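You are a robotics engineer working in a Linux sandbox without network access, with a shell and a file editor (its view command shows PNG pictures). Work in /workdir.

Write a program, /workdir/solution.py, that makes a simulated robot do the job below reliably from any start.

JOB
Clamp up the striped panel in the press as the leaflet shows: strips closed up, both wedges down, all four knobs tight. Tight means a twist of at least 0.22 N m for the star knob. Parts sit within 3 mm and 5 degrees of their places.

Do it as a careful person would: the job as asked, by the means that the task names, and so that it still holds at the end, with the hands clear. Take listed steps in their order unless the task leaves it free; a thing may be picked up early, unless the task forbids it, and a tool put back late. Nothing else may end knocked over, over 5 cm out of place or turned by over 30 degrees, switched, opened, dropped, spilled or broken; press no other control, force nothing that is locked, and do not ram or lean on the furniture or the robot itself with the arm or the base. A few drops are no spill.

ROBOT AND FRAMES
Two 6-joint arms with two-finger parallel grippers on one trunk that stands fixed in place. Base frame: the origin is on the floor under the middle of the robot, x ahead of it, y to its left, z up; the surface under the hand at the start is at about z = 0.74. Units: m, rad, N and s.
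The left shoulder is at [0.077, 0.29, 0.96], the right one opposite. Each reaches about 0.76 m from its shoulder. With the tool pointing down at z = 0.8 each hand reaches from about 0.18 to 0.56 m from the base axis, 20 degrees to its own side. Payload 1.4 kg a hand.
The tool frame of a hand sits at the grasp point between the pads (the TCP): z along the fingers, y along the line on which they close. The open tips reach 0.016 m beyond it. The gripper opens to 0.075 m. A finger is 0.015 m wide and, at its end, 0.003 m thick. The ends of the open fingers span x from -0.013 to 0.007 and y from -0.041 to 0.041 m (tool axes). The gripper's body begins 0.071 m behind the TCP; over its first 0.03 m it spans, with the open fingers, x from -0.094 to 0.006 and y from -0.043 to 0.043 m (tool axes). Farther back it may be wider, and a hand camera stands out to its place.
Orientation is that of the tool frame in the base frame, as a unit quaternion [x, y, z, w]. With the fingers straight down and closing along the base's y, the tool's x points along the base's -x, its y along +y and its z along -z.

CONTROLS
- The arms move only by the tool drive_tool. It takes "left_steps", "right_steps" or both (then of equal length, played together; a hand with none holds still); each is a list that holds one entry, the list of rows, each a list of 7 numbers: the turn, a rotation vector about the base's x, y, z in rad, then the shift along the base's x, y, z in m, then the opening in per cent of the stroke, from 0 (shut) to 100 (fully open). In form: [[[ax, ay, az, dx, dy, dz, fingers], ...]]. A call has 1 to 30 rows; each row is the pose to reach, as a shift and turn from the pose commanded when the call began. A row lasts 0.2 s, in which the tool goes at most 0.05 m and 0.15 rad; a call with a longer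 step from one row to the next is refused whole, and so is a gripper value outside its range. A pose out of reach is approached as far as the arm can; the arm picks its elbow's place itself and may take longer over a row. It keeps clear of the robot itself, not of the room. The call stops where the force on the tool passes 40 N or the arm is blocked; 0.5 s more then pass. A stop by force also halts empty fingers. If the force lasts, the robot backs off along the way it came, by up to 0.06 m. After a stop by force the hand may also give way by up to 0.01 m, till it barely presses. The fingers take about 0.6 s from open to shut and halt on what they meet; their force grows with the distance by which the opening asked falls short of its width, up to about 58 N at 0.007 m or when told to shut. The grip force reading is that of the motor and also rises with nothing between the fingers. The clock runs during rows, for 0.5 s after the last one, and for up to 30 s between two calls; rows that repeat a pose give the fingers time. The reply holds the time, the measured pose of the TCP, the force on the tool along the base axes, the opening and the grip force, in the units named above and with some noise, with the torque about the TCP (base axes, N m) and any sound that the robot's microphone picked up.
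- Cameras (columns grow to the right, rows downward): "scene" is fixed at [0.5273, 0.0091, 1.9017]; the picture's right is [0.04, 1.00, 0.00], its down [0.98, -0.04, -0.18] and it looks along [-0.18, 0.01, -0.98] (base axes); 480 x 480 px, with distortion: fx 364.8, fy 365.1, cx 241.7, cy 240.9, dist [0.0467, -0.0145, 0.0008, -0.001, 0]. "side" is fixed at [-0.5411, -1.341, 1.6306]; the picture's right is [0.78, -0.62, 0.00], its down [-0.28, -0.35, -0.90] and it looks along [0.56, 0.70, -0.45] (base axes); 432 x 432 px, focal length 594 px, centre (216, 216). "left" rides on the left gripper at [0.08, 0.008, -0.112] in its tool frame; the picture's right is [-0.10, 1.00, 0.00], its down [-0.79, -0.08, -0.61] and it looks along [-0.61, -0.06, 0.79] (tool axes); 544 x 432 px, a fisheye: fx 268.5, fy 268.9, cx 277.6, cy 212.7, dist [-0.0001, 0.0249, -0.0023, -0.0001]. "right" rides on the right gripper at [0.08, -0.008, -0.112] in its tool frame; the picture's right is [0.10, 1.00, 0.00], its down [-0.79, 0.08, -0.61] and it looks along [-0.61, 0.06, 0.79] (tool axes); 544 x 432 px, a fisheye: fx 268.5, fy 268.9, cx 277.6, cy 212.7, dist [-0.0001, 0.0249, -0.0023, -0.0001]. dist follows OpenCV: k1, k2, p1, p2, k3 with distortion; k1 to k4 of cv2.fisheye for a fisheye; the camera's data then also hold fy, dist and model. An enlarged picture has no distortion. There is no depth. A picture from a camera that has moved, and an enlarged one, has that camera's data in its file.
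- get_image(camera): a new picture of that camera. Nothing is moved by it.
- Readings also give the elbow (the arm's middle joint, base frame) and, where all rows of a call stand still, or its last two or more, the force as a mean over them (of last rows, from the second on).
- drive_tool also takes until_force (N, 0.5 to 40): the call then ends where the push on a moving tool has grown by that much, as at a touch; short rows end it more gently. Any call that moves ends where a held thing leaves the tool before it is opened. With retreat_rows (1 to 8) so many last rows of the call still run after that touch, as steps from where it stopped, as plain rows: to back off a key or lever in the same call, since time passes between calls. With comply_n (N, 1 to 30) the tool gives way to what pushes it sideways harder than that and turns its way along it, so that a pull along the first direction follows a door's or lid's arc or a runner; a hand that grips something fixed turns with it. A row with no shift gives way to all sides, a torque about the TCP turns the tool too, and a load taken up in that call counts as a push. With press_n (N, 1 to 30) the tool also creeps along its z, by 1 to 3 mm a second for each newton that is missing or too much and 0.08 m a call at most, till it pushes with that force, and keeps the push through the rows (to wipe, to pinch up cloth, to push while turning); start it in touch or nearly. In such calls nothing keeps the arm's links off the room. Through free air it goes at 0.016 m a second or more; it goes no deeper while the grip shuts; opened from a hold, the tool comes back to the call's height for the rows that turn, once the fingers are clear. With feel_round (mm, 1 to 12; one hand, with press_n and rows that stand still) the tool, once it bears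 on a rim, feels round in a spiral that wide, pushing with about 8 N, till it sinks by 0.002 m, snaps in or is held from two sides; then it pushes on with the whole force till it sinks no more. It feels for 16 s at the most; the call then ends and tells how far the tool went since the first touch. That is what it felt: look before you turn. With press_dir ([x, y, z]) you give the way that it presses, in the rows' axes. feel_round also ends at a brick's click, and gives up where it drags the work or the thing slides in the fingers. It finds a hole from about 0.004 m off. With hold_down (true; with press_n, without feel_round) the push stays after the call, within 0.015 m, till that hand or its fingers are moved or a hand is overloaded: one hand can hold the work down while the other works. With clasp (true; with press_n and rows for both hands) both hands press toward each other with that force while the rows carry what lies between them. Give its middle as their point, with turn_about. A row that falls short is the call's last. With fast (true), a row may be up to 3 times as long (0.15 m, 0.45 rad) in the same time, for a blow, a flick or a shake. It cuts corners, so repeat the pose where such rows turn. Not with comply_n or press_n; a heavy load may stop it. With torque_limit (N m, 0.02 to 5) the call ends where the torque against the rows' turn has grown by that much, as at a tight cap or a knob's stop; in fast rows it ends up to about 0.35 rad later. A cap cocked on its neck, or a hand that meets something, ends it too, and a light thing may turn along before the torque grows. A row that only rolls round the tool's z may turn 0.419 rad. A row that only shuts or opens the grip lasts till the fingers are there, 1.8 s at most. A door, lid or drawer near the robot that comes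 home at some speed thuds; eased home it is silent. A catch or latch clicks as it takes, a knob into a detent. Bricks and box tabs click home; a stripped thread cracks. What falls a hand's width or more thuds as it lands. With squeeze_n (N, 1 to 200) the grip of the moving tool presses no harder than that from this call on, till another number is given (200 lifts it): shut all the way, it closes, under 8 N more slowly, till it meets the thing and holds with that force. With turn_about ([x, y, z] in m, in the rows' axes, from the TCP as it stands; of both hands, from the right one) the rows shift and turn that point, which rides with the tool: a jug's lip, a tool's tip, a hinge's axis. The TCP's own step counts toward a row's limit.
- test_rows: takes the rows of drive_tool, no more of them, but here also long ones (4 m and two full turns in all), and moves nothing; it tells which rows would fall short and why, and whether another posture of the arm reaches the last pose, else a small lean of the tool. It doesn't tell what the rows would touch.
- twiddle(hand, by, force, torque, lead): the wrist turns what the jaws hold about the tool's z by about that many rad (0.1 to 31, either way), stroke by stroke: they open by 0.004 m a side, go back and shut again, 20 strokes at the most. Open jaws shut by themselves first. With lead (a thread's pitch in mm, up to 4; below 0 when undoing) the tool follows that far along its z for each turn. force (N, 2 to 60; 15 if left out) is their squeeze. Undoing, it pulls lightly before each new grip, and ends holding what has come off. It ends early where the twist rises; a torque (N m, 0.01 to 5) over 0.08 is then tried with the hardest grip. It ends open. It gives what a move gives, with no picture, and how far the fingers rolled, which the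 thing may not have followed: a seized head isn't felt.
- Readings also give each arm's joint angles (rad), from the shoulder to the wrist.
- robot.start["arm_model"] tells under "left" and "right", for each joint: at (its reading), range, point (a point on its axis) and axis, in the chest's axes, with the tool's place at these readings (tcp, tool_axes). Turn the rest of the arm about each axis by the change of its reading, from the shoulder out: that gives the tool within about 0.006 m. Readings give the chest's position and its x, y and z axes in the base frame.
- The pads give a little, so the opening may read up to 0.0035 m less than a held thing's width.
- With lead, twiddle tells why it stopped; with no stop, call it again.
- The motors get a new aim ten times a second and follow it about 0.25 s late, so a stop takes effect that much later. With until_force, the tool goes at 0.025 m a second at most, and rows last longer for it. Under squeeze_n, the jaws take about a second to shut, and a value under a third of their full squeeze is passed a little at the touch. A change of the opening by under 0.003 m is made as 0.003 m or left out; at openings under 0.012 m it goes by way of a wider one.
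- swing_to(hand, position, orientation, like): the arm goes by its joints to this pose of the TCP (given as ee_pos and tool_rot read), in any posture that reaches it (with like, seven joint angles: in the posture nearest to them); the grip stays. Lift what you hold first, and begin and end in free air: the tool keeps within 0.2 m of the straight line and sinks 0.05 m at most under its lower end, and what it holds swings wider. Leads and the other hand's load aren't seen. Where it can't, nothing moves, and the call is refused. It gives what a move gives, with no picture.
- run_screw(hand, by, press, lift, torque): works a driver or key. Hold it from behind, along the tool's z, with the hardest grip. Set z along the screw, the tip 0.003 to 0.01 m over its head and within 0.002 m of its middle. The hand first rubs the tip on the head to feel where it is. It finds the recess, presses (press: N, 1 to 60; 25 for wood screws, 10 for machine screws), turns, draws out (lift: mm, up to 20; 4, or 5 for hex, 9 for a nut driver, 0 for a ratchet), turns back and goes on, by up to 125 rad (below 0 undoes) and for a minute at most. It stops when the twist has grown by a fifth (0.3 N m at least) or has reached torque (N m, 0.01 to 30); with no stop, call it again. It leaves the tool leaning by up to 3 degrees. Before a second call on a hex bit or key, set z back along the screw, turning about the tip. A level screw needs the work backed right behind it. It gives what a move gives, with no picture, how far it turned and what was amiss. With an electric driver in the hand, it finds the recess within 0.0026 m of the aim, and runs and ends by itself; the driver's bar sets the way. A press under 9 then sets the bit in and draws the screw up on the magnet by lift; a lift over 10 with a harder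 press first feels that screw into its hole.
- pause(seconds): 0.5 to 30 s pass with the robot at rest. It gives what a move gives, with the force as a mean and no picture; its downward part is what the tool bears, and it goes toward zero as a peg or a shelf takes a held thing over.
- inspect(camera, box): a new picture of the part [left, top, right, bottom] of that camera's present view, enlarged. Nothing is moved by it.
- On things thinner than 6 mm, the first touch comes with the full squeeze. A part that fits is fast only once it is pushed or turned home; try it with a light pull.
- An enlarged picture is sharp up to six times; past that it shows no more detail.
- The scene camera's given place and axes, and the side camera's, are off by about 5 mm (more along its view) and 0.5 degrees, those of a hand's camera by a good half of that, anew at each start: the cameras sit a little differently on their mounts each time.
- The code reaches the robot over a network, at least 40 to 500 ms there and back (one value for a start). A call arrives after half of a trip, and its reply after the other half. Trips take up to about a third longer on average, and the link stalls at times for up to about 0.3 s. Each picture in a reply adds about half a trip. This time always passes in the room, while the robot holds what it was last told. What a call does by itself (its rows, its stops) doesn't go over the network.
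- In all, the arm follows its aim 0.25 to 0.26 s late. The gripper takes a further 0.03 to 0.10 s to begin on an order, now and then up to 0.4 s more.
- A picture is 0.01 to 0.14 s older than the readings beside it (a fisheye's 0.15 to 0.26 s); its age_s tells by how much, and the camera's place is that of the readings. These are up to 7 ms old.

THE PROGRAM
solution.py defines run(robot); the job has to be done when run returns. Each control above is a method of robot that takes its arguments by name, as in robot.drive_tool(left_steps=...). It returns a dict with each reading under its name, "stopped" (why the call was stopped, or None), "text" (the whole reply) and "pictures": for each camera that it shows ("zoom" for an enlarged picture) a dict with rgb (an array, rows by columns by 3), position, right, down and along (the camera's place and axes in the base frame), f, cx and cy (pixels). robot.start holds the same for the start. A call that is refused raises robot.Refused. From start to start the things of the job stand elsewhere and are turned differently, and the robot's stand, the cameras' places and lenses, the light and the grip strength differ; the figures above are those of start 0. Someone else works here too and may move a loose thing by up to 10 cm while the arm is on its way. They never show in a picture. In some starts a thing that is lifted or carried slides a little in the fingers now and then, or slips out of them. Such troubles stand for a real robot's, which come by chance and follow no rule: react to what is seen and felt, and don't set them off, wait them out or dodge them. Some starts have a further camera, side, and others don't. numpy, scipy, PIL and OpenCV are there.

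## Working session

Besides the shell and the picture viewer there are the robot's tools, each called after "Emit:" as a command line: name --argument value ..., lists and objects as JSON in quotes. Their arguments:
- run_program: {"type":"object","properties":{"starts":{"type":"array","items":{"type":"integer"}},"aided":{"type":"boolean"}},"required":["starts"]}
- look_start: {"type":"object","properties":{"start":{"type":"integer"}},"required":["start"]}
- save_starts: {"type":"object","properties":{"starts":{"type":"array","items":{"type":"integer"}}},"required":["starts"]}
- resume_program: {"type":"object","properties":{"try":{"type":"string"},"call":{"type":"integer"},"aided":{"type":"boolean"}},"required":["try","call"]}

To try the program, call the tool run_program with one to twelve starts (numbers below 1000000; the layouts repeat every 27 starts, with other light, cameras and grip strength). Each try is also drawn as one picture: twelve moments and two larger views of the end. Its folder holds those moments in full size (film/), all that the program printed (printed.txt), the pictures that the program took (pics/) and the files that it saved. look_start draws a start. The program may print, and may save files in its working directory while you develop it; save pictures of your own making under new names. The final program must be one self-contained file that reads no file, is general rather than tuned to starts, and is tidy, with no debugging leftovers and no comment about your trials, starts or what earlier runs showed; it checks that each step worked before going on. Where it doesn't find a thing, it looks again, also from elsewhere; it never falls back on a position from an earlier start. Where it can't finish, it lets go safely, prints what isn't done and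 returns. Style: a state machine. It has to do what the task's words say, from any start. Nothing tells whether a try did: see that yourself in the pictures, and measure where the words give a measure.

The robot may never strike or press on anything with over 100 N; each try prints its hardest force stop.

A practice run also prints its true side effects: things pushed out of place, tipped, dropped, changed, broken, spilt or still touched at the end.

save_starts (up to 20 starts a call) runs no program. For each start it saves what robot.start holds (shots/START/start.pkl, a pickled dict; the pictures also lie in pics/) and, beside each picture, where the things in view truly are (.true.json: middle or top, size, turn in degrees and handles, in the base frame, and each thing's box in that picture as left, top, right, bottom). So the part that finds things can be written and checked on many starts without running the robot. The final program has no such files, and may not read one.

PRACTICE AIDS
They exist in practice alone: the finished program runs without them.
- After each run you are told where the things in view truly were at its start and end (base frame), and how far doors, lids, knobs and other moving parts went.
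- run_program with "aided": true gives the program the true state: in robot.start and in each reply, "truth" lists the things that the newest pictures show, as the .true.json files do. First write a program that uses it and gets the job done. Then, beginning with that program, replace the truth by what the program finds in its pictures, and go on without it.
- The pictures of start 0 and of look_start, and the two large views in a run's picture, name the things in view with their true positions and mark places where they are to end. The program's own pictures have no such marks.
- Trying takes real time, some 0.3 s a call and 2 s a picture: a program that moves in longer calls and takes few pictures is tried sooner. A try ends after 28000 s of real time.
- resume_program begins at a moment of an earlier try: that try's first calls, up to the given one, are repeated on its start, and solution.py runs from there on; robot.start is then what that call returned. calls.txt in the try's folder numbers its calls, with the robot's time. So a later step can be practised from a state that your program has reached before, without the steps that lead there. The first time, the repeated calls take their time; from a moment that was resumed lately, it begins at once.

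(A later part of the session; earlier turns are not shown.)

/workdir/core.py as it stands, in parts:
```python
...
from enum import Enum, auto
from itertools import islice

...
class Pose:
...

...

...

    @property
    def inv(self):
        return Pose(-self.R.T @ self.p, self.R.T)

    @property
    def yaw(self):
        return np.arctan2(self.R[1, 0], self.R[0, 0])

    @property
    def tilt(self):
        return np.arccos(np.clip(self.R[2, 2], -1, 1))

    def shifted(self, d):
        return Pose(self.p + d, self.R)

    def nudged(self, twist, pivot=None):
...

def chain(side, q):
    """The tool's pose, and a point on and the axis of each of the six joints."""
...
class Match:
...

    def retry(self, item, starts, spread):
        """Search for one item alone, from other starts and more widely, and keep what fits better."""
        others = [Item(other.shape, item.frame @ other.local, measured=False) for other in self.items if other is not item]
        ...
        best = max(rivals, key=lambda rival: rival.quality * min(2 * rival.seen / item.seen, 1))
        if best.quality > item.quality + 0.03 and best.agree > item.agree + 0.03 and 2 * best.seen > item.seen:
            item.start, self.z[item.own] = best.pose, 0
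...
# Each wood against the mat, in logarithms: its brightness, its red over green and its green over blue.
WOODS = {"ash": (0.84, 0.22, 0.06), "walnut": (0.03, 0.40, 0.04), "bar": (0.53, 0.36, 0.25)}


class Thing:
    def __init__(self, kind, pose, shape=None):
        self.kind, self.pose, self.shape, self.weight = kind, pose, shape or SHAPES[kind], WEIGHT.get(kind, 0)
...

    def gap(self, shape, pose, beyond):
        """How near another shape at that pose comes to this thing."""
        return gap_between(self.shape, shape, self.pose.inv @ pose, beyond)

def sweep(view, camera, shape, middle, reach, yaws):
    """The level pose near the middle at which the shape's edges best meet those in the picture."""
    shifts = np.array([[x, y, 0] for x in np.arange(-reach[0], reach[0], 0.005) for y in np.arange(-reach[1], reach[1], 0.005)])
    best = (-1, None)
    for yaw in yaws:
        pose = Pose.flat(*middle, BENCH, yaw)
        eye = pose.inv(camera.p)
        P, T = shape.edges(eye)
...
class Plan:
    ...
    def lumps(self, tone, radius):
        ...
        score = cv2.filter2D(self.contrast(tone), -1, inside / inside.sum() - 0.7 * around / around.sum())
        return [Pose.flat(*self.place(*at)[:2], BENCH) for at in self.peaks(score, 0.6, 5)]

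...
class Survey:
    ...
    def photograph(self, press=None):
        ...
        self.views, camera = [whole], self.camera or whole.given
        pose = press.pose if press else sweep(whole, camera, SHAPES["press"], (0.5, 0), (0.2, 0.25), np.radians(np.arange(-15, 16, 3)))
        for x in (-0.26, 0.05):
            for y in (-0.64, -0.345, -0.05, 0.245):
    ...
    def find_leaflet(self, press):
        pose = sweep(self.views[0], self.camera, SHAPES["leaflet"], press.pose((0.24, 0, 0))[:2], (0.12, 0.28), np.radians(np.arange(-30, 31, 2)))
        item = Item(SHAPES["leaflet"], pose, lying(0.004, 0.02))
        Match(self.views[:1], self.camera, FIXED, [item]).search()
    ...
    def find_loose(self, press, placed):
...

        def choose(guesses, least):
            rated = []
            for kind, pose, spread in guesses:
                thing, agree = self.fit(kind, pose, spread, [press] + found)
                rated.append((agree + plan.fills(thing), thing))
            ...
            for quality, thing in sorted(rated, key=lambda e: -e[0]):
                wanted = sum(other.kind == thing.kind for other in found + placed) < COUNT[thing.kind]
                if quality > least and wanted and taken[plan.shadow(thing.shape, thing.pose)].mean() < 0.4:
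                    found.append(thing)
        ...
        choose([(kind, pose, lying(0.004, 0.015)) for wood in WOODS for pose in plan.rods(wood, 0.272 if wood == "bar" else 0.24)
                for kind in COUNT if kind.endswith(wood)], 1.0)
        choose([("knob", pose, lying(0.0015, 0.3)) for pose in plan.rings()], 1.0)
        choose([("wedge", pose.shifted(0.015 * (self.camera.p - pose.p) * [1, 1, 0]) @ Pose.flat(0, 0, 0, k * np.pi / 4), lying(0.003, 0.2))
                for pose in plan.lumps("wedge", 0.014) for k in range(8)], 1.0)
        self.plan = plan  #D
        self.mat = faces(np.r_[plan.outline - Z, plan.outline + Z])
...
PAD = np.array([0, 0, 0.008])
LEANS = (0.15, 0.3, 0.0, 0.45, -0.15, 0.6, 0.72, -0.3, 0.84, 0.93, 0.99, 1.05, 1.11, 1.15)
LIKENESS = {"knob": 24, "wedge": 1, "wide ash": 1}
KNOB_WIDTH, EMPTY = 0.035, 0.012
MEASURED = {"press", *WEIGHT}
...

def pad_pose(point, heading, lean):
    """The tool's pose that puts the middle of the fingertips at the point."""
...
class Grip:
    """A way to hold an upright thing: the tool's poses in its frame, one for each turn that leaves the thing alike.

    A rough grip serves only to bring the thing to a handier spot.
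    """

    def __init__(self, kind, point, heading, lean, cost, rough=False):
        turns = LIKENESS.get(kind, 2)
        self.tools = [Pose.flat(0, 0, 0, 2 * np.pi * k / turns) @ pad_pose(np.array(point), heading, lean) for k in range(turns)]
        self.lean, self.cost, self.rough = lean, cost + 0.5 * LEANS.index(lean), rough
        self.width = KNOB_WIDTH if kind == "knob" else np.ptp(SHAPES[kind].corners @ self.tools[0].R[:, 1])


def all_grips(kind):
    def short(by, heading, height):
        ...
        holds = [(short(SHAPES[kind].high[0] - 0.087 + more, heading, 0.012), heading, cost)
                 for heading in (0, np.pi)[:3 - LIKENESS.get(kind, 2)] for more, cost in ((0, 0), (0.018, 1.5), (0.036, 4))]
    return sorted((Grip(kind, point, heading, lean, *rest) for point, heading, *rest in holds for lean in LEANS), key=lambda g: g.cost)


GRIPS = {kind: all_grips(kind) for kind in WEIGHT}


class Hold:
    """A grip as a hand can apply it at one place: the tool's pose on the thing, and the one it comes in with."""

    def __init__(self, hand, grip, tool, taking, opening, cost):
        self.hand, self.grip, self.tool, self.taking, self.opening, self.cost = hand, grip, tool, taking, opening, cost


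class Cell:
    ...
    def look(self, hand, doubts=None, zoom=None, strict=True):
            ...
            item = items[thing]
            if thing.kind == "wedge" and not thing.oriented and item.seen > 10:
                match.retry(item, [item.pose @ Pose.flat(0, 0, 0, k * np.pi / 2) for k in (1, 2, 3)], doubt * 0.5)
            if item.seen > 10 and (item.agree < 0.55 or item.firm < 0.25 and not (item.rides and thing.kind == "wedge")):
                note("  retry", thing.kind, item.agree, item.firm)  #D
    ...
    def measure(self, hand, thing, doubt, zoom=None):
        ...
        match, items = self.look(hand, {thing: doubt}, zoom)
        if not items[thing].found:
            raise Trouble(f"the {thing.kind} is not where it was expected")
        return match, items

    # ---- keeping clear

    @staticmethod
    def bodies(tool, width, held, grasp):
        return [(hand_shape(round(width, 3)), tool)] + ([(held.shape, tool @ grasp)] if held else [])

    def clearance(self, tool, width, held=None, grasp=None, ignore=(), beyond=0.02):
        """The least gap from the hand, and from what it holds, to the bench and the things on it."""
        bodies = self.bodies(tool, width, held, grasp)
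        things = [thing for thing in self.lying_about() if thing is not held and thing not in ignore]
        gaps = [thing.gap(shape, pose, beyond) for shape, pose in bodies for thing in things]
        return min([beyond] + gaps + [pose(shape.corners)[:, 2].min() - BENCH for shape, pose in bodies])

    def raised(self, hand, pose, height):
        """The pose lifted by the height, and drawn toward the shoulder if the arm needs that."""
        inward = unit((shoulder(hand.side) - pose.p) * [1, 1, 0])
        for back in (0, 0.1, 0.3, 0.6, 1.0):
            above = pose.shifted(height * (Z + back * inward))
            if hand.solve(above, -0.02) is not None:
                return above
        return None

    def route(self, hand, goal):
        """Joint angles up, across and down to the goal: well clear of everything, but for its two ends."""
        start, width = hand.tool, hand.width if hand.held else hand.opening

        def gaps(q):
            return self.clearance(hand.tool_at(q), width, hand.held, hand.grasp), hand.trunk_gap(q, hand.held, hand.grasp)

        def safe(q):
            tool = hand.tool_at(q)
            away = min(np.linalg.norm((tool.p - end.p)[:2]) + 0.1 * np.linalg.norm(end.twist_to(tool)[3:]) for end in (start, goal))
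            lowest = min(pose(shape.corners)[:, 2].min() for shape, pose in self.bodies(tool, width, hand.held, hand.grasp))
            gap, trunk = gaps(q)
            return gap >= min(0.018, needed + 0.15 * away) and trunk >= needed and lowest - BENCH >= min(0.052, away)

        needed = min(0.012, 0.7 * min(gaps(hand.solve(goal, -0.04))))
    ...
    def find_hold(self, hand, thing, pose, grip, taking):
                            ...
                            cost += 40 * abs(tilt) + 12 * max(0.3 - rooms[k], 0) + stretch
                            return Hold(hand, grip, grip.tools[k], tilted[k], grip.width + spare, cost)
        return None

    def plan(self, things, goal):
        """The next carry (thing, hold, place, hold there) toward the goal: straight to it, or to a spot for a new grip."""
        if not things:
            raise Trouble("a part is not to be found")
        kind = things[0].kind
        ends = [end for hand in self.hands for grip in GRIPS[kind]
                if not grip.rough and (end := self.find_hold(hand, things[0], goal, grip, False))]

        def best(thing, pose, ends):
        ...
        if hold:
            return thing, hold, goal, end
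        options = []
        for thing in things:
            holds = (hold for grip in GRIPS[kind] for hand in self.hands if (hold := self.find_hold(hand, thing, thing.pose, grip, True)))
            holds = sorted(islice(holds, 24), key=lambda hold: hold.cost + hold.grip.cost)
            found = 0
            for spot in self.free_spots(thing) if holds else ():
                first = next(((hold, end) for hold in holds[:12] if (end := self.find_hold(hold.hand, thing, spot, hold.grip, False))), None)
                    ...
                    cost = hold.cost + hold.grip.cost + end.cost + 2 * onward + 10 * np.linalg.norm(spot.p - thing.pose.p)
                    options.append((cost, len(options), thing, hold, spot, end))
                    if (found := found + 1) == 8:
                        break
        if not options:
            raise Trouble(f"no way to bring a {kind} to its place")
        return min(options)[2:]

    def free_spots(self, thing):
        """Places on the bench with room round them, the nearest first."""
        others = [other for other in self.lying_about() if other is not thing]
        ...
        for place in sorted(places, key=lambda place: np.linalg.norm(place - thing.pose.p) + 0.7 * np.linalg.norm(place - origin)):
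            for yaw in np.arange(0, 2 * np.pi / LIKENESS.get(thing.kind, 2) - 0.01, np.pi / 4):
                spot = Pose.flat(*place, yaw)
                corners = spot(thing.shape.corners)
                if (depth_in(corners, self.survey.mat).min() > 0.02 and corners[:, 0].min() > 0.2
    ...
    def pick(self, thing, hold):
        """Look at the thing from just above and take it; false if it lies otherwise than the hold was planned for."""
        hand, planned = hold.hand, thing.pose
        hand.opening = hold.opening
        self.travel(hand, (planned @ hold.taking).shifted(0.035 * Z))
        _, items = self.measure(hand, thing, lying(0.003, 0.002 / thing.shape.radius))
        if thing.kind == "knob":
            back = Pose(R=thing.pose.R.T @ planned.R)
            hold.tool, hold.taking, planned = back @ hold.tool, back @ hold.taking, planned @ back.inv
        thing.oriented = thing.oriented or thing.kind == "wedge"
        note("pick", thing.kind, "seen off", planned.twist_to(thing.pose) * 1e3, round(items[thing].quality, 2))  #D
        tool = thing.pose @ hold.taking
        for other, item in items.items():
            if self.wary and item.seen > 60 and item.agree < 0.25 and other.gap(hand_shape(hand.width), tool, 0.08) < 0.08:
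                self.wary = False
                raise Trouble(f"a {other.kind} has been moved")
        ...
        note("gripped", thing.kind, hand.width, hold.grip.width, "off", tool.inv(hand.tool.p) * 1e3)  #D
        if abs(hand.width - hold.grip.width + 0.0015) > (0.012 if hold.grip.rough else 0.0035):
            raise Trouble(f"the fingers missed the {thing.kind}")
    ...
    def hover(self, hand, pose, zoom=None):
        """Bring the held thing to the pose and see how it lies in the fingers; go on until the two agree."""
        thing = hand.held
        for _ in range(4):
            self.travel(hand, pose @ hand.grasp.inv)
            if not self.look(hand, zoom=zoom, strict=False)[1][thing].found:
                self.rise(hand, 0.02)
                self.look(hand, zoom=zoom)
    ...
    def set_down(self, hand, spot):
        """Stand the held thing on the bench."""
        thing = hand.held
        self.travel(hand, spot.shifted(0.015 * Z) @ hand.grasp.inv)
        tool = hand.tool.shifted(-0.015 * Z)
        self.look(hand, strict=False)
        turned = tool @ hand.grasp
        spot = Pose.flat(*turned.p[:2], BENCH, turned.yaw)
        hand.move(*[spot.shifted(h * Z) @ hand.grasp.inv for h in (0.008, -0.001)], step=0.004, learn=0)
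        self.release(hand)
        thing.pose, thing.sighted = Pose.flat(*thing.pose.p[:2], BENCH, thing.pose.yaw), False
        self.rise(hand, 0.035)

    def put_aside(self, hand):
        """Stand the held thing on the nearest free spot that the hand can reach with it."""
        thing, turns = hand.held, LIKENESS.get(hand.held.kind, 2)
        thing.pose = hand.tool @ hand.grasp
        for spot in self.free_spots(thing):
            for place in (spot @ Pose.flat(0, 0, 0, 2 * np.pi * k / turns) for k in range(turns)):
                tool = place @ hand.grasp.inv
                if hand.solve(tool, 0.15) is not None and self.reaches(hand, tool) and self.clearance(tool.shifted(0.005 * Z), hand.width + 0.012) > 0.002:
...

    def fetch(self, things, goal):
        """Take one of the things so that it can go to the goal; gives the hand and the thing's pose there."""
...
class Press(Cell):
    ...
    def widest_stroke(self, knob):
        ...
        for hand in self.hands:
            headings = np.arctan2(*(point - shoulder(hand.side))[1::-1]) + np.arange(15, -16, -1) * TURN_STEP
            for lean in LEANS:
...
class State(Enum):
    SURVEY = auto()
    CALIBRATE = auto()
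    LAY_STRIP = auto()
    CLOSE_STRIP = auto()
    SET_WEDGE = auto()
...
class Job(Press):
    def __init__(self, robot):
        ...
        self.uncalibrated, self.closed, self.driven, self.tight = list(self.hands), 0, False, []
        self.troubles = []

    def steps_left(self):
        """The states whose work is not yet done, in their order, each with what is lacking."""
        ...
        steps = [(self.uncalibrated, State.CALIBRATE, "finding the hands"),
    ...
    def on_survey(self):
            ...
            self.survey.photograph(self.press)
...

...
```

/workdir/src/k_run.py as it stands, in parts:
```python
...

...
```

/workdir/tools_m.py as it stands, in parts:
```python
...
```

View /workdir/tmp/a.jpg

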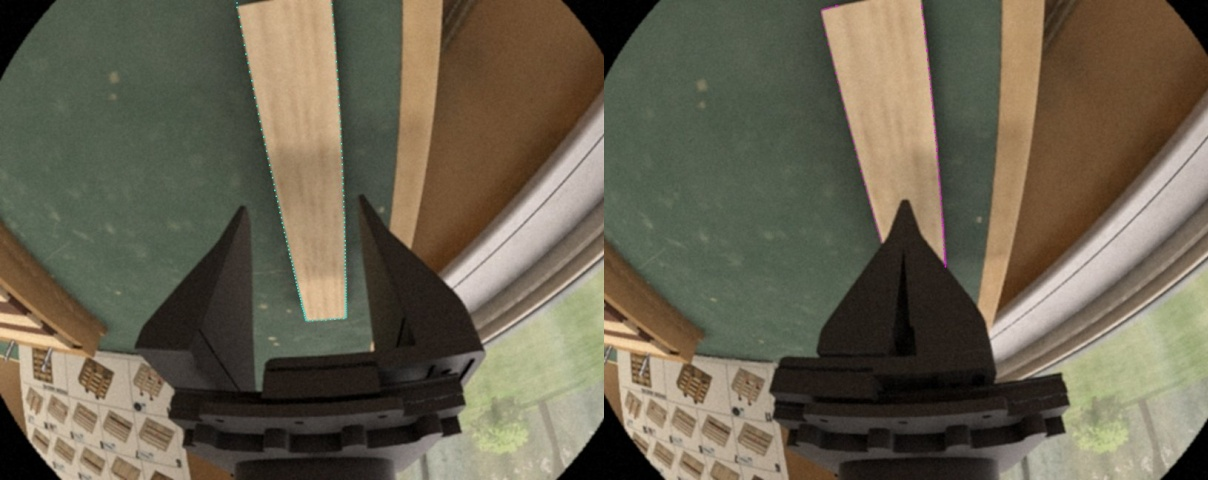

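```bash
cd /workdir; grep -B12 "held thing left" runs/047_start140/notes.txt | grep "^FETCH\|^gripped\|^CALL" | cut -c1-120; cat > tmp/r1.py <<'E'
import sys,pickle,time; sys.path.insert(0,'/workdir')
from dev import *
def far(h,R,point,z,room=0.02):
    best=0
    for r in np.arange(.66,.79,.002):
        tool=Pose(shoulder(-1)*[1,1,0]+[r,0,BENCH+z]-R@point,R)
        if h.solve(tool,room) is not None: best=r
    return best
for ck in ['047_start149/ck_689.pkl','048_start201/ck_142.pkl','048_start202/ck_165.pkl','048_start208/ck_412.pkl']:
    job,n,_=pickle.load(open('runs/'+ck,'rb')); h=job.hands[1]
    out=[]
    for lean in (.93,.99,1.03):
        R=tool_axes(0,lean); low=(hand_shape(.046).corners@R.T)[:,2].min()-(R@PAD)[2]+.021
        out.append((lean,round(far(h,R,PAD,.021),3),round(low*1e3)))
    print(ck,out)
    for roll in (np.pi/2,-np.pi/2,1.3):
        out=[]
        for lean in (1.0,1.1,1.2,1.3):
            best=(0,)
            for hd in np.arange(-.4,.41,.1):
                R=tool_axes(hd,lean)@rot(Z*roll); tip=np.array([0,0,.016]); low=(hand_shape(.022).corners@R.T)[:,2].min()-(R@tip)[2]+.015
                best=max(best,(round(far(h,R,tip,.015),3),round(hd,1),round(low*1e3)))
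            out.append((lean,*best))
        print('   roll',round(roll,2),out)
E
python tmp/r1.py; ls shots | head -50 | tr '\n' ' '
```

```text
gripped narrow ash 0.0254 0.026 off [1.15 1.12 0.45]
CALL 184 drive_tool ['stopped in row 6 (left hand): the held thing left the tool; the commanded pose is now the measured
FETCH narrow ash left lean 0.15  cost 0 1.8594 [0.43 0.19 0.74] direct
gripped narrow ash 0.0254 0.026 off [ 0.07 -0.86  0.1 ]
CALL 207 drive_tool ['stopped in row 3 (left hand): the held thing left the tool; the commanded pose is now the measured
047_start149/ck_689.pkl [(0.93, 0.716, 12), (0.99, 0.726, 7), (1.03, 0.732, 1)]
   roll 1.57 [(1.0, 0.76, -0.2, 4), (1.1, 0.77, -0.2, 3), (1.2, 0.776, -0.2, 3), (1.3, 0.778, -0.2, -6)]
   roll -1.57 [(1.0, 0.762, 0.3, 4), (1.1, 0.77, 0.3, 3), (1.2, 0.776, 0.3, 3), (1.3, 0.778, 0.3, -6)]
   roll 1.3 [(1.0, 0.754, -0.2, 3), (1.1, 0.766, -0.2, 3), (1.2, 0.774, -0.2, 2), (1.3, 0.778, -0.2, -7)]
048_start201/ck_142.pkl [(0.93, 0.708, 12), (0.99, 0.718, 7), (1.03, 0.724, 1)]
   roll 1.57 [(1.0, 0.754, -0.2, 4), (1.1, 0.762, -0.2, 3), (1.2, 0.768, -0.2, 3), (1.3, 0.77, -0.2, -6)]
   roll -1.57 [(1.0, 0.752, 0.3, 4), (1.1, 0.762, 0.3, 3), (1.2, 0.768, 0.3, 3), (1.3, 0.77, 0.3, -6)]
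   roll 1.3 [(1.0, 0.748, -0.2, 3), (1.1, 0.758, -0.2, 3), (1.2, 0.766, -0.2, 2), (1.3, 0.77, -0.2, -7)]
048_start202/ck_165.pkl [(0.93, 0.696, 12), (0.99, 0.706, 7), (1.03, 0.712, 1)]
   roll 1.57 [(1.0, 0.742, -0.2, 4), (1.1, 0.75, -0.2, 3), (1.2, 0.756, -0.2, 3), (1.3, 0.758, -0.2, -6)]
   roll -1.57 [(1.0, 0.742, 0.3, 4), (1.1, 0.75, 0.3, 3), (1.2, 0.756, 0.3, 3), (1.3, 0.758, 0.3, -6)]
   roll 1.3 [(1.0, 0.736, -0.2, 3), (1.1, 0.746, -0.2, 3), (1.2, 0.754, -0.2, 2), (1.3, 0.758, -0.2, -7)]
048_start208/ck_412.pkl [(0.93, 0.704, 12), (0.99, 0.714, 7), (1.03, 0.72, 1)]
   roll 1.57 [(1.0, 0.75, -0.2, 4), (1.1, 0.76, -0.3, 3), (1.2, 0.766, -0.3, 3), (1.3, 0.768, -0.3, -6)]
   roll -1.57 [(1.0, 0.75, 0.3, 4), (1.1, 0.76, 0.3, 3), (1.2, 0.766, 0.3, 3), (1.3, 0.768, 0.3, -6)]
   roll 1.3 [(1.0, 0.744, -0.2, 3), (1.1, 0.756, -0.3, 3), (1.2, 0.762, -0.2, 2), (1.3, 0.766, -0.2, -7)]
0 1 10 11 12 13 14 15 16 17 18 19 2 20 21 22 23 24 25 26 27 28 29 3 30 31 32 33 34 35 36 37 38 39 4 5 6 7 8 9 
```

View /workdir/shots/11/pics/000_scene.png

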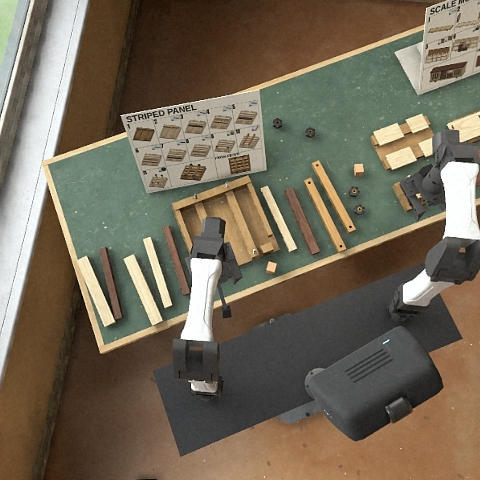

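```bash
cd /workdir; cp -r src tmp/src_v3; cd tmp; cat sub.py; python - <<'E'
from sub import sub
sub('e_survey.py',
('''WOODS = {"ash"''','''WOODS = {"ash"'''),
('''class Thing:
    def __init__''','''# The tilts toward +x, each after a spin, at which a toppled part comes to rest.
TOPPLED = {"wedge": [(np.pi / 2, 0), (1.416, np.pi), (np.pi / 2, np.pi / 2), (np.pi / 2, -np.pi / 2), (np.pi, 0)],
           "knob": [(0.98, np.pi / 6), (np.pi / 2, np.pi / 6), (np.pi, np.pi / 6)]}


def grounded(shape, R):
    """The pose with that turn in which the shape lies on z = 0, centred over the origin."""
    return Pose(-(R @ shape.middle) * [1, 1, 0] - (shape.skin @ R[2]).min() * Z, R)


RESTS = {kind: [Pose()] + [grounded(SHAPES[kind], rot(tilt * Y) @ rot(spin * Z)) for tilt, spin in TOPPLED.get(kind, ())] for kind in WEIGHT}


def all_round(place, rests, turns=8):
    """Poses on the level place for each of the rests, turned every way."""
    return [Pose.flat(*place, 2 * np.pi * k / turns) @ rest for rest in rests for k in range(turns)]


class Thing:
    def __init__'''),
('''    def gap(self, shape, pose, beyond):
        """How near another''','''    @property
    def rest(self):
        """How the thing lies: its pose in a level frame under it."""
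        return min(RESTS[self.kind], key=lambda rest: (self.pose @ rest.inv).tilt)

    @property
    def toppled(self):
        return self.rest.tilt > 0

    @property
    def place(self):
        return (self.pose @ self.rest.inv).p

    def gap(self, shape, pose, beyond):
        """How near another'''),
('''def sweep(view, camera, shape, middle, reach, yaws):
    """The level pose near the middle at which the shape's edges best meet those in the picture."""
    shifts = np.array([[x, y, 0] for x in np.arange(-reach[0], reach[0], 0.005) for y in np.arange(-reach[1], reach[1], 0.005)])
    best = (-1, None)
    for yaw in yaws:
        pose = Pose.flat(*middle, BENCH, yaw)
        eye''','''def grid(reach_x, reach_y, step):
    return np.array([[x, y, 0] for x in np.arange(-reach_x, reach_x, step) for y in np.arange(-reach_y, reach_y, step)])


def sweep(view, camera, shape, poses, shifts):
    """The one of the poses, with the one of the shifts, at which the shape's edges best meet those in the picture."""
    best = (-1, None)
    for pose in poses:
        eye'''),
('''        pose = press.pose if press else sweep(whole, camera, SHAPES["press"], (0.5, 0), (0.2, 0.25), np.radians(np.arange(-15, 16, 3)))
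''','''        guesses = [Pose.flat(0.5, 0, BENCH, yaw) for yaw in np.radians(np.arange(-15, 16, 3))]
        pose = press.pose if press else sweep(whole, camera, SHAPES["press"], guesses, grid(0.2, 0.25, 0.005))
'''),
('''        pose = sweep(self.views[0], self.camera, SHAPES["leaflet"], press.pose((0.24, 0, 0))[:2], (0.12, 0.28), np.radians(np.arange(-30, 31, 2)))
''','''        guesses = [Pose.flat(*press.pose((0.24, 0, 0)), yaw) for yaw in np.radians(np.arange(-30, 31, 2))]
        pose = sweep(self.views[0], self.camera, SHAPES["leaflet"], guesses, grid(0.12, 0.28, 0.005))
'''),
('''        def choose(guesses, least):
            rated = []
            for kind, pose, spread in guesses:
                thing, agree''','''        def wanted(kind):
            return sum(other.kind == kind for other in found + placed) < COUNT[kind]

        def choose(guesses):
            rated = []
            for kind, pose, spread in guesses:
                thing, agree'''),
('''                wanted = sum(other.kind == thing.kind for other in found + placed) < COUNT[thing.kind]
                if quality > least and wanted and''','''                if quality > 1 and wanted(thing.kind) and'''),
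('''for kind in COUNT if kind.endswith(wood)], 1.0)
        choose([("knob", pose, lying(0.0015, 0.3)) for pose in plan.rings()], 1.0)
        choose([("wedge", pose.shifted(0.015 * (self.camera.p - pose.p) * [1, 1, 0]) @ Pose.flat(0, 0, 0, k * np.pi / 4), lying(0.003, 0.2))
                for pose in plan.lumps("wedge", 0.014) for k in range(8)], 1.0)
''','''for kind in COUNT if kind.endswith(wood) and wanted(kind)])
        choose([("knob", pose, lying(0.0015, 0.3)) for pose in plan.rings()])
        choose([("wedge", pose, lying(0.003, 0.2)) for place in plan.lumps("wedge", 0.014)
                for pose in all_round(place + 0.015 * (self.camera.p - place) * [1, 1, 0], [Pose()])])
        choose([(kind, pose, lying(0.003, 0.2)) for kind in TOPPLED if wanted(kind)
                for place in plan.lumps(kind, 0.014) for pose in all_round(place, RESTS[kind])])
'''),
('''        return [Pose.flat(*self.place(*at)[:2], BENCH) for at in self.peaks(score, 0.6, 5)]''',
'''        return [np.r_[self.place(*at)[:2], BENCH] for at in self.peaks(score, 0.6, 5)]'''),
)
sub('c_fit.py',
('''    def retry(self, item, starts, spread):
        """Search for one item alone, from other starts and more widely, and keep what fits better."""''',
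'''    def retry(self, item, starts, spread, margin=0.03):
        """Search for one item alone, from other starts and more widely, and keep what fits better by the margin."""'''),
('''if best.quality > item.quality + 0.03 and best.agree > item.agree + 0.03 and''','''if best.quality > item.quality + margin and best.agree > item.agree + margin and'''),
)
sub('f_cell.py',
('''LEANS = (0.15, 0.3, 0.0, 0.45, -0.15, 0.6, 0.72, -0.3, 0.84, 0.93, 0.99, 1.05, 1.11, 1.15)
''','''LEANS = (0.15, 0.3, 0.0, 0.45, -0.15, 0.6, 0.72, -0.3, 0.84, 0.93, 0.99, 1.05, 1.11, 1.15)
BACK_LEANS = (-0.45, -0.6)
'''),
('''    """A way to hold an upright thing: the tool's poses in its frame, one for each turn that leaves the thing alike.

    A rough grip serves only to bring the thing to a handier spot.
    """

    def __init__(self, kind, point, heading, lean, cost, rough=False):
        turns = LIKENESS.get(kind, 2)
        self.tools = [Pose.flat(0, 0, 0, 2 * np.pi * k / turns) @ pad_pose(np.array(point), heading, lean) for k in range(turns)]
        self.lean, self.cost, self.rough = lean, cost + 0.5 * LEANS.index(lean), rough
''','''    """A way to hold a thing in that rest: the tool's poses in its frame, one for each turn that leaves the thing alike.

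    A rough grip serves only to bring the thing to a handier spot.
    """

    def __init__(self, kind, rest, point, heading, lean, cost, rough=False):
        self.tools = [rest.inv @ turn @ pad_pose(np.array(point), heading, lean) for turn in all_round((0, 0, 0), [Pose()], likeness(kind, rest))]
        self.lean, self.cost, self.rough = lean, cost + 0.5 * (LEANS + BACK_LEANS).index(lean), rough
'''),
('''def pad_pose(point''','''def likeness(kind, rest):
    """How many turns about the vertical leave the part alike."""
    return 1 if rest.tilt > 0 else {"knob": 24, "wedge": 1, "wide ash": 1}.get(kind, 2)


def pad_pose(point'''),
('''LIKENESS = {"knob": 24, "wedge": 1, "wide ash": 1}
''',''),
('''def all_grips(kind):''','''def upright_grips(kind):'''),
('''[:3 - LIKENESS.get(kind, 2)]''','''[:3 - likeness(kind, Pose())]'''),
('''    return sorted((Grip(kind, point, heading, lean, *rest) for point, heading, *rest in holds for lean in LEANS), key=lambda g: g.cost)


GRIPS = {kind: all_grips(kind) for kind in WEIGHT}
''','''    return [Grip(kind, Pose(), point, heading, lean, *terms) for point, heading, *terms in holds for lean in LEANS]


def toppled_grips(kind, rest):
    """The jaws close along the line that the part has tipped over; a grip is rough unless its lean allows tipping it back."""
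    grips = []
    for cost, height in enumerate((0.0155,) if kind == "knob" else (0.039, 0.0225, 0.006)):
        point = rest(height * Z)
        for way, lean, above in product((1, -1), LEANS + BACK_LEANS, (0, 0.004)):
            rough = not min(BACK_LEANS) <= lean + way * min(rest.tilt, np.pi / 2) <= max(LEANS)
            grips.append(Grip(kind, rest, (*point[:2], max(point[2], 0.012) + above), np.arccos(way), lean, cost + 500 * above, rough))
    return grips


GRIPS = {kind: {rest: sorted(toppled_grips(kind, rest) if rest.tilt > 0 else upright_grips(kind), key=lambda grip: grip.cost)
                for rest in RESTS[kind]} for kind in WEIGHT}
'''),
('''    """A grip as a hand can apply it at one place: the tool's pose on the thing, and the one it comes in with."""

    def __init__(self, hand, grip, tool, taking, opening, cost):
        self.hand, self.grip, self.tool, self.taking, self.opening, self.cost = hand, grip, tool, taking, opening, cost
''','''    """A grip as a hand can apply it to a thing at one pose: the tool's pose on the thing, and the one it comes in with."""

    def __init__(self, hand, grip, pose, tool, taking, opening, cost):
        self.hand, self.grip, self.pose, self.tool, self.taking, self.opening = hand, grip, pose, tool, taking, opening
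        self.cost = cost
'''),
('''return Hold(hand, grip, grip.tools[k],''','''return Hold(hand, grip, pose, grip.tools[k],'''),
('''            if thing.kind == "wedge" and not thing.oriented and item.seen > 10:
                match.retry(item, [item.pose @ Pose.flat(0, 0, 0, k * np.pi / 2) for k in (1, 2, 3)], doubt * 0.5)
''','''            if thing.kind in TOPPLED and not thing.oriented and item.seen > 10:
                if thing.kind == "wedge" and not thing.toppled:
                    match.retry(item, [item.pose @ Pose.flat(0, 0, 0, k * np.pi / 2) for k in (1, 2, 3)], doubt * 0.5)
                if thing.toppled or item.quality < 0.6:
                    note("  any rest", thing.kind, item.agree, item.firm)  #D
                    match.retry(item, all_round(thing.place, RESTS[thing.kind]), lying(0.004, 0.25), 0.03 if thing.toppled else 0.12)
'''),
('''        if not items[thing].found:
            raise Trouble(f"the {thing.kind} is not where it was expected")
        return match, items
''','''        if not items[thing].found:
            thing.sighted = False
            raise Trouble(f"the {thing.kind} is not where it was expected")
        return match, items

    def view(self, place, height):
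        """Bring a hand with open fingers to where its camera looks down on the place; gives that hand, if one can."""
        for lean, back in ((0.15, 0), (0.45, 0.02), (0.72, 0.05), (0.93, 0.08), (1.05, 0.12)):
            for hand, aside in product(sorted(self.hands, key=lambda hand: -hand.side * place[1]), (0, 0.4, -0.4)):
                heading = bearing(hand.side, place) + aside
                tool = pad_pose(place + height * Z - back * rot(heading * Z)[:, 0], heading, lean)
                if self.reaches(hand, tool) and self.clearance(tool, STROKE) > 0.015:
                    hand.opening = STROKE
                    self.travel(hand, tool)
                    return hand
        return None

    def sight(self, thing, doubt):
        """Measure a small thing from above, where nothing hides it."""
        hand = self.view(thing.place, 0.11)
        if hand is None:
            raise Trouble(f"no hand can look at a {thing.kind}")
        self.measure(hand, thing, lying(doubt, 0.1), hand.box_round(thing.middle, 150))
        thing.oriented = True

    def search(self, kind, near):
        """Look over the bench through the hands, from that point outward, for a part that the scene camera misses."""
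        shape, places = SHAPES[kind], self.press.pose(np.array([[x, y, 0] for x in (-0.1, 0.1) for y in np.arange(-0.48, 0.5, 0.16)]))
        for place in sorted(places, key=lambda place: np.linalg.norm(place - near)):
            hand = self.view(place, 0.17)
            if hand is None:
                continue
            match, items = self.look(hand)
            rivals = []
            for level in (0, RUNNER_TOP, PANEL_TOP):
                points = place + grid(0.13, 0.1, 0.003) + level * Z
                inside, borne = (np.any([thing.holds(points + h * Z) for thing in self.things], 0) for h in (0.005, -0.005))
                shifts = points[~inside & (borne | (level == 0))] - place
                for rest in RESTS[kind] if len(shifts) else ():
                    pose = sweep(match.views[0], match.camera, shape, all_round(place, [rest], int(1000 * shape.radius)), shifts)
                    rivals.append(Item(shape, pose, lying(0.003, 0.003 / shape.radius)))
                    others = [Item(item.shape, item.frame @ item.local, measured=False) for item in match.items]
                    Match(match.views, match.camera, FIXED, [rivals[-1]] + others).search(2, 480)
                    note("  search", level, round(rest.tilt, 1), rivals[-1].pose.p * 1e3, rivals[-1].seen, rivals[-1].agree, rivals[-1].firm)  #D
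            best = max(rivals, key=lambda item: item.quality * min(item.seen / 40, 1), default=None)
            if best and best.seen > 25 and best.agree > 0.7 and best.quality > 0.55:
                return Thing(kind, best.pose)
        return None
'''),
('''    def plan(self, things, goal):
        """The next carry (thing, hold, place, hold there) toward the goal: straight to it, or to a spot for a new grip."""
        if not things:
            raise Trouble("a part is not to be found")
        kind = things[0].kind
        ends = [end for hand in self.hands for grip in GRIPS[kind]
                if not grip.rough and (end := self.find_hold(hand, things[0], goal, grip, False))]
''','''    def plan(self, things, goals):
        """The next carry (thing, hold, hold at its end) toward one of the goals: straight there, or to a spot for a new grip."""
        grips = GRIPS[things[0].kind][things[0].rest]
        ends = [end for hand in self.hands for grip in grips if not grip.rough
                and (end := next(filter(None, (self.find_hold(hand, things[0], goal, grip, False) for goal in goals)), None))]
'''),
('''            return thing, hold, goal, end
''','''            return thing, hold, end
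'''),
('''for grip in GRIPS[kind] for hand in self.hands if (hold''','''for grip in grips for hand in self.hands if (hold'''),
('''            for spot in self.free_spots(thing) if holds else ():''','''            for spot in self.free_spots(thing, thing.rest) if holds else ():'''),
('''options.append((cost, len(options), thing, hold, spot, end))''','''options.append((cost, len(options), thing, hold, end))'''),
('''        if not options:
            raise Trouble(f"no way to bring a {kind} to its place")
        return min(options)[2:]

    def free_spots(self, thing):
        """Places on the bench with room round them, the nearest first."""''','''        return min(options)[2:] if options else None

    def free_spots(self, thing, rest):
        """Poses in that rest on the bench with room round them, the nearest first."""'''),
('''2 * np.pi / LIKENESS.get(thing.kind, 2) - 0.01, np.pi / 4):
                spot = Pose.flat(*place, yaw)
''','''2 * np.pi / likeness(thing.kind, thing.rest) - 0.01, np.pi / 4):
                spot = Pose.flat(*place, yaw) @ rest
'''),
('''        hand, planned = hold.hand, thing.pose
''','''        hand, planned, rest = hold.hand, thing.pose, thing.rest
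'''),
('''        if thing.kind == "knob":
            back =''','''        thing.oriented = thing.oriented or thing.kind in TOPPLED
        if thing.rest is not rest:
            return False
        if thing.kind == "knob" and not thing.toppled:
            back ='''),
('''        thing.oriented = thing.oriented or thing.kind == "wedge"
''',''),
('''            if self.wary and item.seen > 60 and item.agree < 0.25 and other.gap(hand_shape(hand.width), tool, 0.08) < 0.08:
''','''            odd = item.quality < 0.48 if other is thing else item.seen > 60 and item.agree < 0.25
            if self.wary and odd and other.gap(hand_shape(hand.width), tool, 0.08) < 0.08:
'''),
('''(0.012 if hold.grip.rough else 0.0035)''','''(0.012 if hold.grip.rough or thing.toppled else 0.0035)'''),
('''        """Stand the held thing on the bench."""
        thing = hand.held
        self.travel(hand, spot.shifted(0.015 * Z) @ hand.grasp.inv)
        tool = hand.tool.shifted(-0.015 * Z)
        self.look(hand, strict=False)
        turned = tool @ hand.grasp
        spot = Pose.flat(*turned.p[:2], BENCH, turned.yaw)
        hand.move(*[spot.shifted(h * Z) @ hand.grasp.inv for h in (0.008, -0.001)], step=0.004, learn=0)
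        self.release(hand)
        thing.pose, thing.sighted = Pose.flat(*thing.pose.p[:2], BENCH, thing.pose.yaw), False
        self.rise(hand, 0.035)
''','''        """Set the held thing on the bench."""
        def level(pose):
            return spot.nudged(spot.twist_to(pose) * [1, 1, 0, 0, 0, 1])

        thing = hand.held
        self.travel(hand, spot.shifted(0.015 * Z) @ hand.grasp.inv)
        self.look(hand, zoom=CLOSE if thing.kind in TOPPLED else None, strict=False)
        aim = level(hand.tool @ hand.grasp)
        hand.move(*[aim.shifted(h * Z) @ hand.grasp.inv for h in (0.008, -0.001)], step=0.004, learn=0)
        self.release(hand, 0.02 if thing.kind in TOPPLED else 0.01)
        thing.pose, thing.sighted, thing.oriented = level(thing.pose), False, thing.oriented and thing.kind not in TOPPLED
        self.rise(hand, 0.035)
'''),
('''        thing, turns = hand.held, LIKENESS.get(hand.held.kind, 2)
        thing.pose = hand.tool @ hand.grasp
        for spot in self.free_spots(thing):
            for place in (spot @ Pose.flat(0, 0, 0, 2 * np.pi * k / turns) for k in range(turns)):
''','''        thing = hand.held
        thing.pose = hand.tool @ hand.grasp
        for spot in self.free_spots(thing, thing.rest):
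            for place in (spot @ turn for turn in all_round((0, 0, 0), [Pose()], likeness(thing.kind, thing.rest))):
'''),
)
s=open('../src/f_cell.py').read()
s=s[:s.index('    def fetch(self')]+'''    def draw_in(self, knob):
        """With the hand on its side, pinch the near rim of a knob that stands too far off for a grip, and draw it nearer."""
        hand = min(self.hands, key=lambda hand: np.linalg.norm(knob.pose.p - shoulder(hand.side)))

        def pinch(aside, lean, roll):
            """The tool's pose with its lower finger under the star, and the level way in which it points."""
            heading = bearing(hand.side, knob.pose.p) + aside
            R, ahead = tool_axes(heading, lean) @ rot(roll * Z), rot(heading * Z)[:, 0]
            return Pose(knob.pose(0.015 * Z) - 0.008 * ahead - 0.016 * R[:, 2], R), ahead

        def fits(tool, ahead):
            way = [tool.shifted(-back * ahead) for back in (0, 0.03, 0.06, 0.09)]
            return all(self.reaches(hand, tool) and self.clearance(tool, PINCH, ignore=[knob]) > 0.001 for tool in way)

        stand = next((stand for stand in product((0, 0.2, -0.2, 0.4, -0.4), (1.2, 1.1), (np.pi / 2, -np.pi / 2)) if fits(*pinch(*stand))), None)
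        if stand is None:
            raise Trouble("a knob is out of reach")
        (tool, ahead), hand.opening = pinch(*stand), PINCH
        note("DRAW", stand, hand.solve(tool))  #D
        self.travel(hand, tool.shifted(0.015 * Z - 0.03 * ahead))
        for above in (0.004, 0.001):
            self.measure(hand, knob, lying(0.002, 0.1), hand.box_round(knob.middle, 180))
            tool, ahead = pinch(*stand)
            hand.move(tool.shifted(above * Z - 0.018 * ahead), step=0.004)
        hand.arrive(tool, tool.shifted(above * Z - 0.018 * ahead))
        hand.set_opening(0)
        note("pinched", hand.width, tool.inv(hand.tool.p) * 1e3)  #D
        self.look(hand, zoom=CLOSE)  #D
        if hand.width > 0.005:
            hand.move(tool.shifted(0.006 * Z - 0.01 * ahead), tool.shifted(0.006 * Z - 0.055 * ahead), tool.shifted(-0.06 * ahead), learn=0)
            knob.pose = knob.pose.shifted(-0.06 * ahead)
        hand.set_opening(PINCH)
        self.look(hand, zoom=CLOSE)  #D
        hand.move(hand.tool.shifted(0.002 * Z - 0.03 * ahead))
        knob.sighted = knob.oriented = False
        self.sight(knob, 0.005)

    def next_carry(self, things, goal):
        """A carry toward the goal for one of the things, or else one that helps a toppled thing up."""
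        standing = [thing for thing in things if not thing.toppled]
        if standing:
            return self.plan(standing, [goal])
        thing = things[0]
        better = grounded(thing.shape, rot(-min(thing.rest.tilt, np.pi / 2) * Y) @ thing.rest.R)
        return self.plan([thing], list(self.free_spots(thing, better)))

    def fetch(self, things, goal):
        """Take one of the things so that it can go to the goal; gives the hand and the thing's pose there."""
        if not things:
            raise Trouble("a part is not to be found")
        for thing in things:
            if thing.kind == "wide ash" and not thing.oriented:
                self.find_groove(thing)
        for _ in range(12):
            carry = self.next_carry(things, goal)
            thing, hold, end = carry or (things[0], None, None)
            if thing.kind in TOPPLED and not thing.oriented and (carry is None or hold.grip.rough or thing.toppled):
                self.sight(thing, 0.003)
            elif carry is None and thing.kind == "knob" and not thing.toppled:
                self.draw_in(thing)
            elif carry is None:
                break
            else:
                note("FETCH", thing.kind, hold.hand.name, "lean", hold.grip.lean, "rough" * hold.grip.rough, "cost", hold.cost, end.cost, thing.pose.p, round(thing.rest.tilt, 1), "direct" if end.pose is goal else (end.pose.p, round(end.pose.tilt, 1)))  #D
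                if self.pick(thing, hold):
                    there = end.pose @ end.tool @ hold.tool.inv
                    if end.pose is goal:
                        return hold.hand, there
                    self.set_down(hold.hand, there)
                    things = [thing]
        raise Trouble(f"no way to bring a {things[0].kind} to its place")
'''
s=s.replace("KNOB_WIDTH, EMPTY = 0.035, 0.012","KNOB_WIDTH, PINCH, EMPTY = 0.035, 0.023, 0.012")
open('../src/f_cell.py','w').write(s)
sub('e_survey.py',('''    def gap(self, shape, pose, beyond):
        """How near another''','''    def holds(self, points):
        return np.any([depth_in(self.pose.inv(points), solid) > 0 for solid in self.shape.solids], 0)

    def gap(self, shape, pose, beyond):
        """How near another'''))
sub('a_base.py',("from itertools import islice","from itertools import islice, product"))
sub('b_kin.py',('''def chain(side, q):''','''def bearing(side, point):
    """The heading from the shoulder to the point."""
    return np.arctan2(*(point - shoulder(side))[1::-1])


def chain(side, q):'''))
sub('h_job.py',("np.arctan2(*(point - shoulder(hand.side))[1::-1]) +","bearing(hand.side, point) +"))
sub('k_run.py',
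('''        kept = [thing for thing in self.things if thing in self.placed or thing.weight and thing.pose.p[2] > BENCH + 0.006 and thing.sighted]
        self.things = [self.press] + kept + self.survey.find_loose(self.press, kept)
''','''        loose_before = [thing for thing in self.things if thing.weight and thing not in self.placed]
        kept = self.placed + [thing for thing in loose_before if thing.sighted and thing.place[2] > BENCH + 0.006]
        self.things = [self.press] + kept + self.survey.find_loose(self.press, kept)
        for thing in loose_before:
            if all(other.kind != thing.kind or np.linalg.norm(other.place - thing.place) > 0.02 for other in self.things):
                self.last_seen[thing.kind] = thing.place
'''),
('''        note("MISSING", [kind for kind in COUNT if sum(thing.kind == kind for thing in self.things) < COUNT[kind]])  #D
''','''        note("MISSING", self.missing(), "TOPPLED" * any(t.weight and t.toppled for t in self.things))  #D

    def on_search(self):
        kind = self.missing()[0]
        thing = self.search(kind, self.last_seen.get(kind, self.press.pose.p))
        if thing is None:
            raise Trouble(f"a {kind} is not to be found")
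        self.things = [other for other in self.things if other.kind != "stranger" or not other.holds(thing.middle)] + [thing]
'''),
('''        self.troubles = []

    def steps_left''','''        self.troubles, self.last_seen = [], {}

    def missing(self):
        return [kind for kind in COUNT if sum(thing.kind == kind for thing in self.things) < COUNT[kind]]

    def steps_left'''),
('''                 (self.closed < strips, State''','''                 (self.missing(), State.SEARCH, "finding the parts"),
                 (self.closed < strips, State'''),
('''    CALIBRATE = auto()
''','''    CALIBRATE = auto()
    SEARCH = auto()
'''),
('''if before not in (State.SURVEY, State.RECOVER):''','''if before not in (State.SURVEY, State.SEARCH, State.RECOVER):'''),
)
sub('f_cell.py',('''        if not things:
            raise Trouble("a part is not to be found")
        for thing in things:
            if thing.kind == "wide ash"''','''        for thing in things:
            if thing.kind == "wide ash"'''))
E
cd ..; ./build.sh; python -c "
import time; t=time.time()
import core; print(time.time()-t, {k:[len(v) for v in g.values()] for k,g in core.GRIPS.items()})
for k in core.TOPPLED: print(k,[(round(r.tilt,2),sum(not g.rough for g in core.GRIPS[k][r])) for r in core.RESTS[k]])"; cat tmp/s8.py
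```

```text
def sub(f,*pairs):
    f='/workdir/src/'+f; s=open(f).read()
    for a,b in pairs:
        assert a in s,(f,a)
        s=s.replace(a,b)
    open(f,'w').write(s)
0.6722850799560547 {'wide ash': [84], 'narrow ash': [42], 'wide walnut': [42], 'narrow walnut': [42], 'bar': [42], 'wedge': [4536, 192, 192, 192, 192, 192], 'knob': [42, 64, 64, 64]}
wedge [(np.float64(0.0), 56), (np.float64(1.57), 36), (np.float64(1.42), 54), (np.float64(1.57), 36), (np.float64(1.57), 36), (np.float64(3.14), 36)]
knob [(np.float64(0.0), 14), (np.float64(0.98), 30), (np.float64(1.57), 12), (np.float64(3.14), 12)]
import sys; sys.path.insert(0,'/workdir/tmp')
from s3 import *
for s in eval(sys.argv[1]):
    try: L=pickle.load(open(f'/workdir/runs/008_start{s}/log.pkl','rb')); tiles,T=L['tiles'],L['truth']
    except Exception: continue
    S,F=check(s,tiles,T)
    print([(np.round(t.shape.low[:2],2).tolist(),np.round(t.shape.high[:2],2).tolist()) for t in F if t.kind=='stranger'],np.round(S.plan.outline[:,:2],2).tolist())
```

```bash
cd /workdir/tmp; python - <<'E'
from sub import sub
sub('k_run.py',
('''        note("MISSING", self.missing(), "TOPPLED" * any(t.weight and t.toppled for t in self.things))  #D

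    def on_search(self):
        kind = self.missing()[0]
        thing = self.search(kind, self.last_seen.get(kind, self.press.pose.p))
        if thing is None:
            raise Trouble(f"a {kind} is not to be found")
        self.things = [other for other in self.things if other.kind != "stranger" or not other.holds(thing.middle)] + [thing]
''','''        note("MISSING", [kind for kind in COUNT if sum(thing.kind == kind for thing in self.things) < COUNT[kind]], "TOPPLED" * any(t.weight and t.toppled for t in self.things))  #D

    def on_search(self):
        """Look again for the part that is needed next: from above, and then through the hands."""
        kind = ORDER[len(self.placed)]
        self.on_survey()
        if not self.spare(kind):
            thing = self.search(kind, self.last_seen.get(kind, self.press.pose.p))
            self.things = [other for other in self.things if other.kind != "stranger" or not other.holds(thing.middle)] + [thing]
'''),
('''    def missing(self):
        return [kind for kind in COUNT if sum(thing.kind == kind for thing in self.things) < COUNT[kind]]

''',''),
('''                 (self.missing(), State.SEARCH, "finding the parts"),
                 (self.closed < strips, State.CLOSE_STRIP, "closing up the strips"),
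''','''                 (self.closed < strips, State.CLOSE_STRIP, "closing up the strips"),
                 (len(knobs) < 4 and not self.spare(ORDER[len(self.placed)]), State.SEARCH, "finding the next part"),
'''),
('''PATIENCE = 6''','''ORDER = [kind for kind, _, _ in PANEL] + ["wedge"] * 2 + ["bar"] * 2 + ["knob"] * 4
PATIENCE = 6'''))
sub('f_cell.py',('''                return Thing(kind, best.pose)
        return None
''','''                return Thing(kind, best.pose)
        raise Trouble(f"a {kind} is not to be found")
'''),("knob.pose(0.015 * Z) - 0.008","knob.pose(0.016 * Z) - 0.008"))
E
cd ..; ./build.sh; cat tmp/s3.py | head -40
python - <<'E'
s=open('/workdir/tmp/f2.py').read()
s=s.replace("t,hold,place,end=job.plan(things,goal)","c=job.next_carry(things,goal)\n                if c is None: raise Trouble()\n                t,hold,end=c; place=end.pose")
open('/workdir/tmp/f2.py','w').write(s)
E
python tmp/f2.py "[11,14,16]"
```

```text
import sys,glob; sys.path.insert(0,'/workdir')
from dev import *
import core,os
class Rep:
    def __init__(s,tiles): s.t=list(tiles); s.i=0
    def get_image(s,camera): s.i=0; return {'pictures':{'scene':s.t[0]}}
    def inspect(s,camera,box): s.i+=1; return {'pictures':{'zoom':s.t[min(s.i,len(s.t)-1)]}}
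def check(name,tiles,T,show=False):
    lines=[]; core.note=lambda *a:lines.append(' '.join(map(str,a)))
    t0=time.time(); S=Survey(Rep(tiles)); press=S.find_press(); F=S.find_loose(press,[])
    tt=[(k,p@Pose.flat(0,0,0,np.pi/2) if k=='wedge' else p) for k,p in true_things(T)]
    pp=press.pose.p; off=Pose.flat(.415+.05*round((pp[0]-.415)/.05),-.07+.05*round((pp[1]+.07)/.05),BENCH)@press.pose.inv
    out=[]; used=set()
    for t in F:
        if t.kind not in COUNT: continue
        p=off@t.pose; k,q=min(tt,key=lambda e:np.linalg.norm(e[1].p-p.p)); d=np.linalg.norm((q.p-p.p)[:2])*1e3
        dy=np.degrees(wrap(p.yaw-q.yaw,{'knob':np.pi/3,'wedge':2*np.pi}.get(k,np.pi))); used.add(id(q))
        out.append(f"{''.join(w[0] for w in t.kind.split())}{t.quality:.1f}"+('' if k==t.kind and d<4 and abs(dy)<(2 if t.shape.radius>.1 else 8) else f'[!{k} {d:.0f}mm {dy:.0f}]'))
    miss=[(k,p.p[:2]) for k,p in tt if id(p) not in used]
    print(name,' '.join(out),'MISS %s'%miss if miss else '',[t.kind for t in F if t.kind not in COUNT],f'{time.time()-t0:.0f}s',flush=True)
    if show: print('\n'.join(lines))
    return S,F
if __name__=='__main__':
  for s in eval(sys.argv[1]):
    L=pickle.load(open(f'/workdir/runs/008_start{s}/log.pkl','rb')); check(s,L['tiles'],L['truth'],len(sys.argv)>2)
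11 l2 l2 l2 l9 l9 l2 l2 | r2 r8 | r4 r7 | r9 r2>l7 r8 FAIL 5s
14 l2 l2 l2 r9 l9 l2 l2 | r3 [R34]r12(10,0)>r10(0,4) | r6 r9 | l9 r2>l9 r3 [R15]r10(7,0)>r7 8s
16 l9 l9 r2 r2 l9 l7 l9 | r2 [R33]r10>r4 | r2 r4 | r9 r9(0,4) r7 r9(8,0) 5s
```

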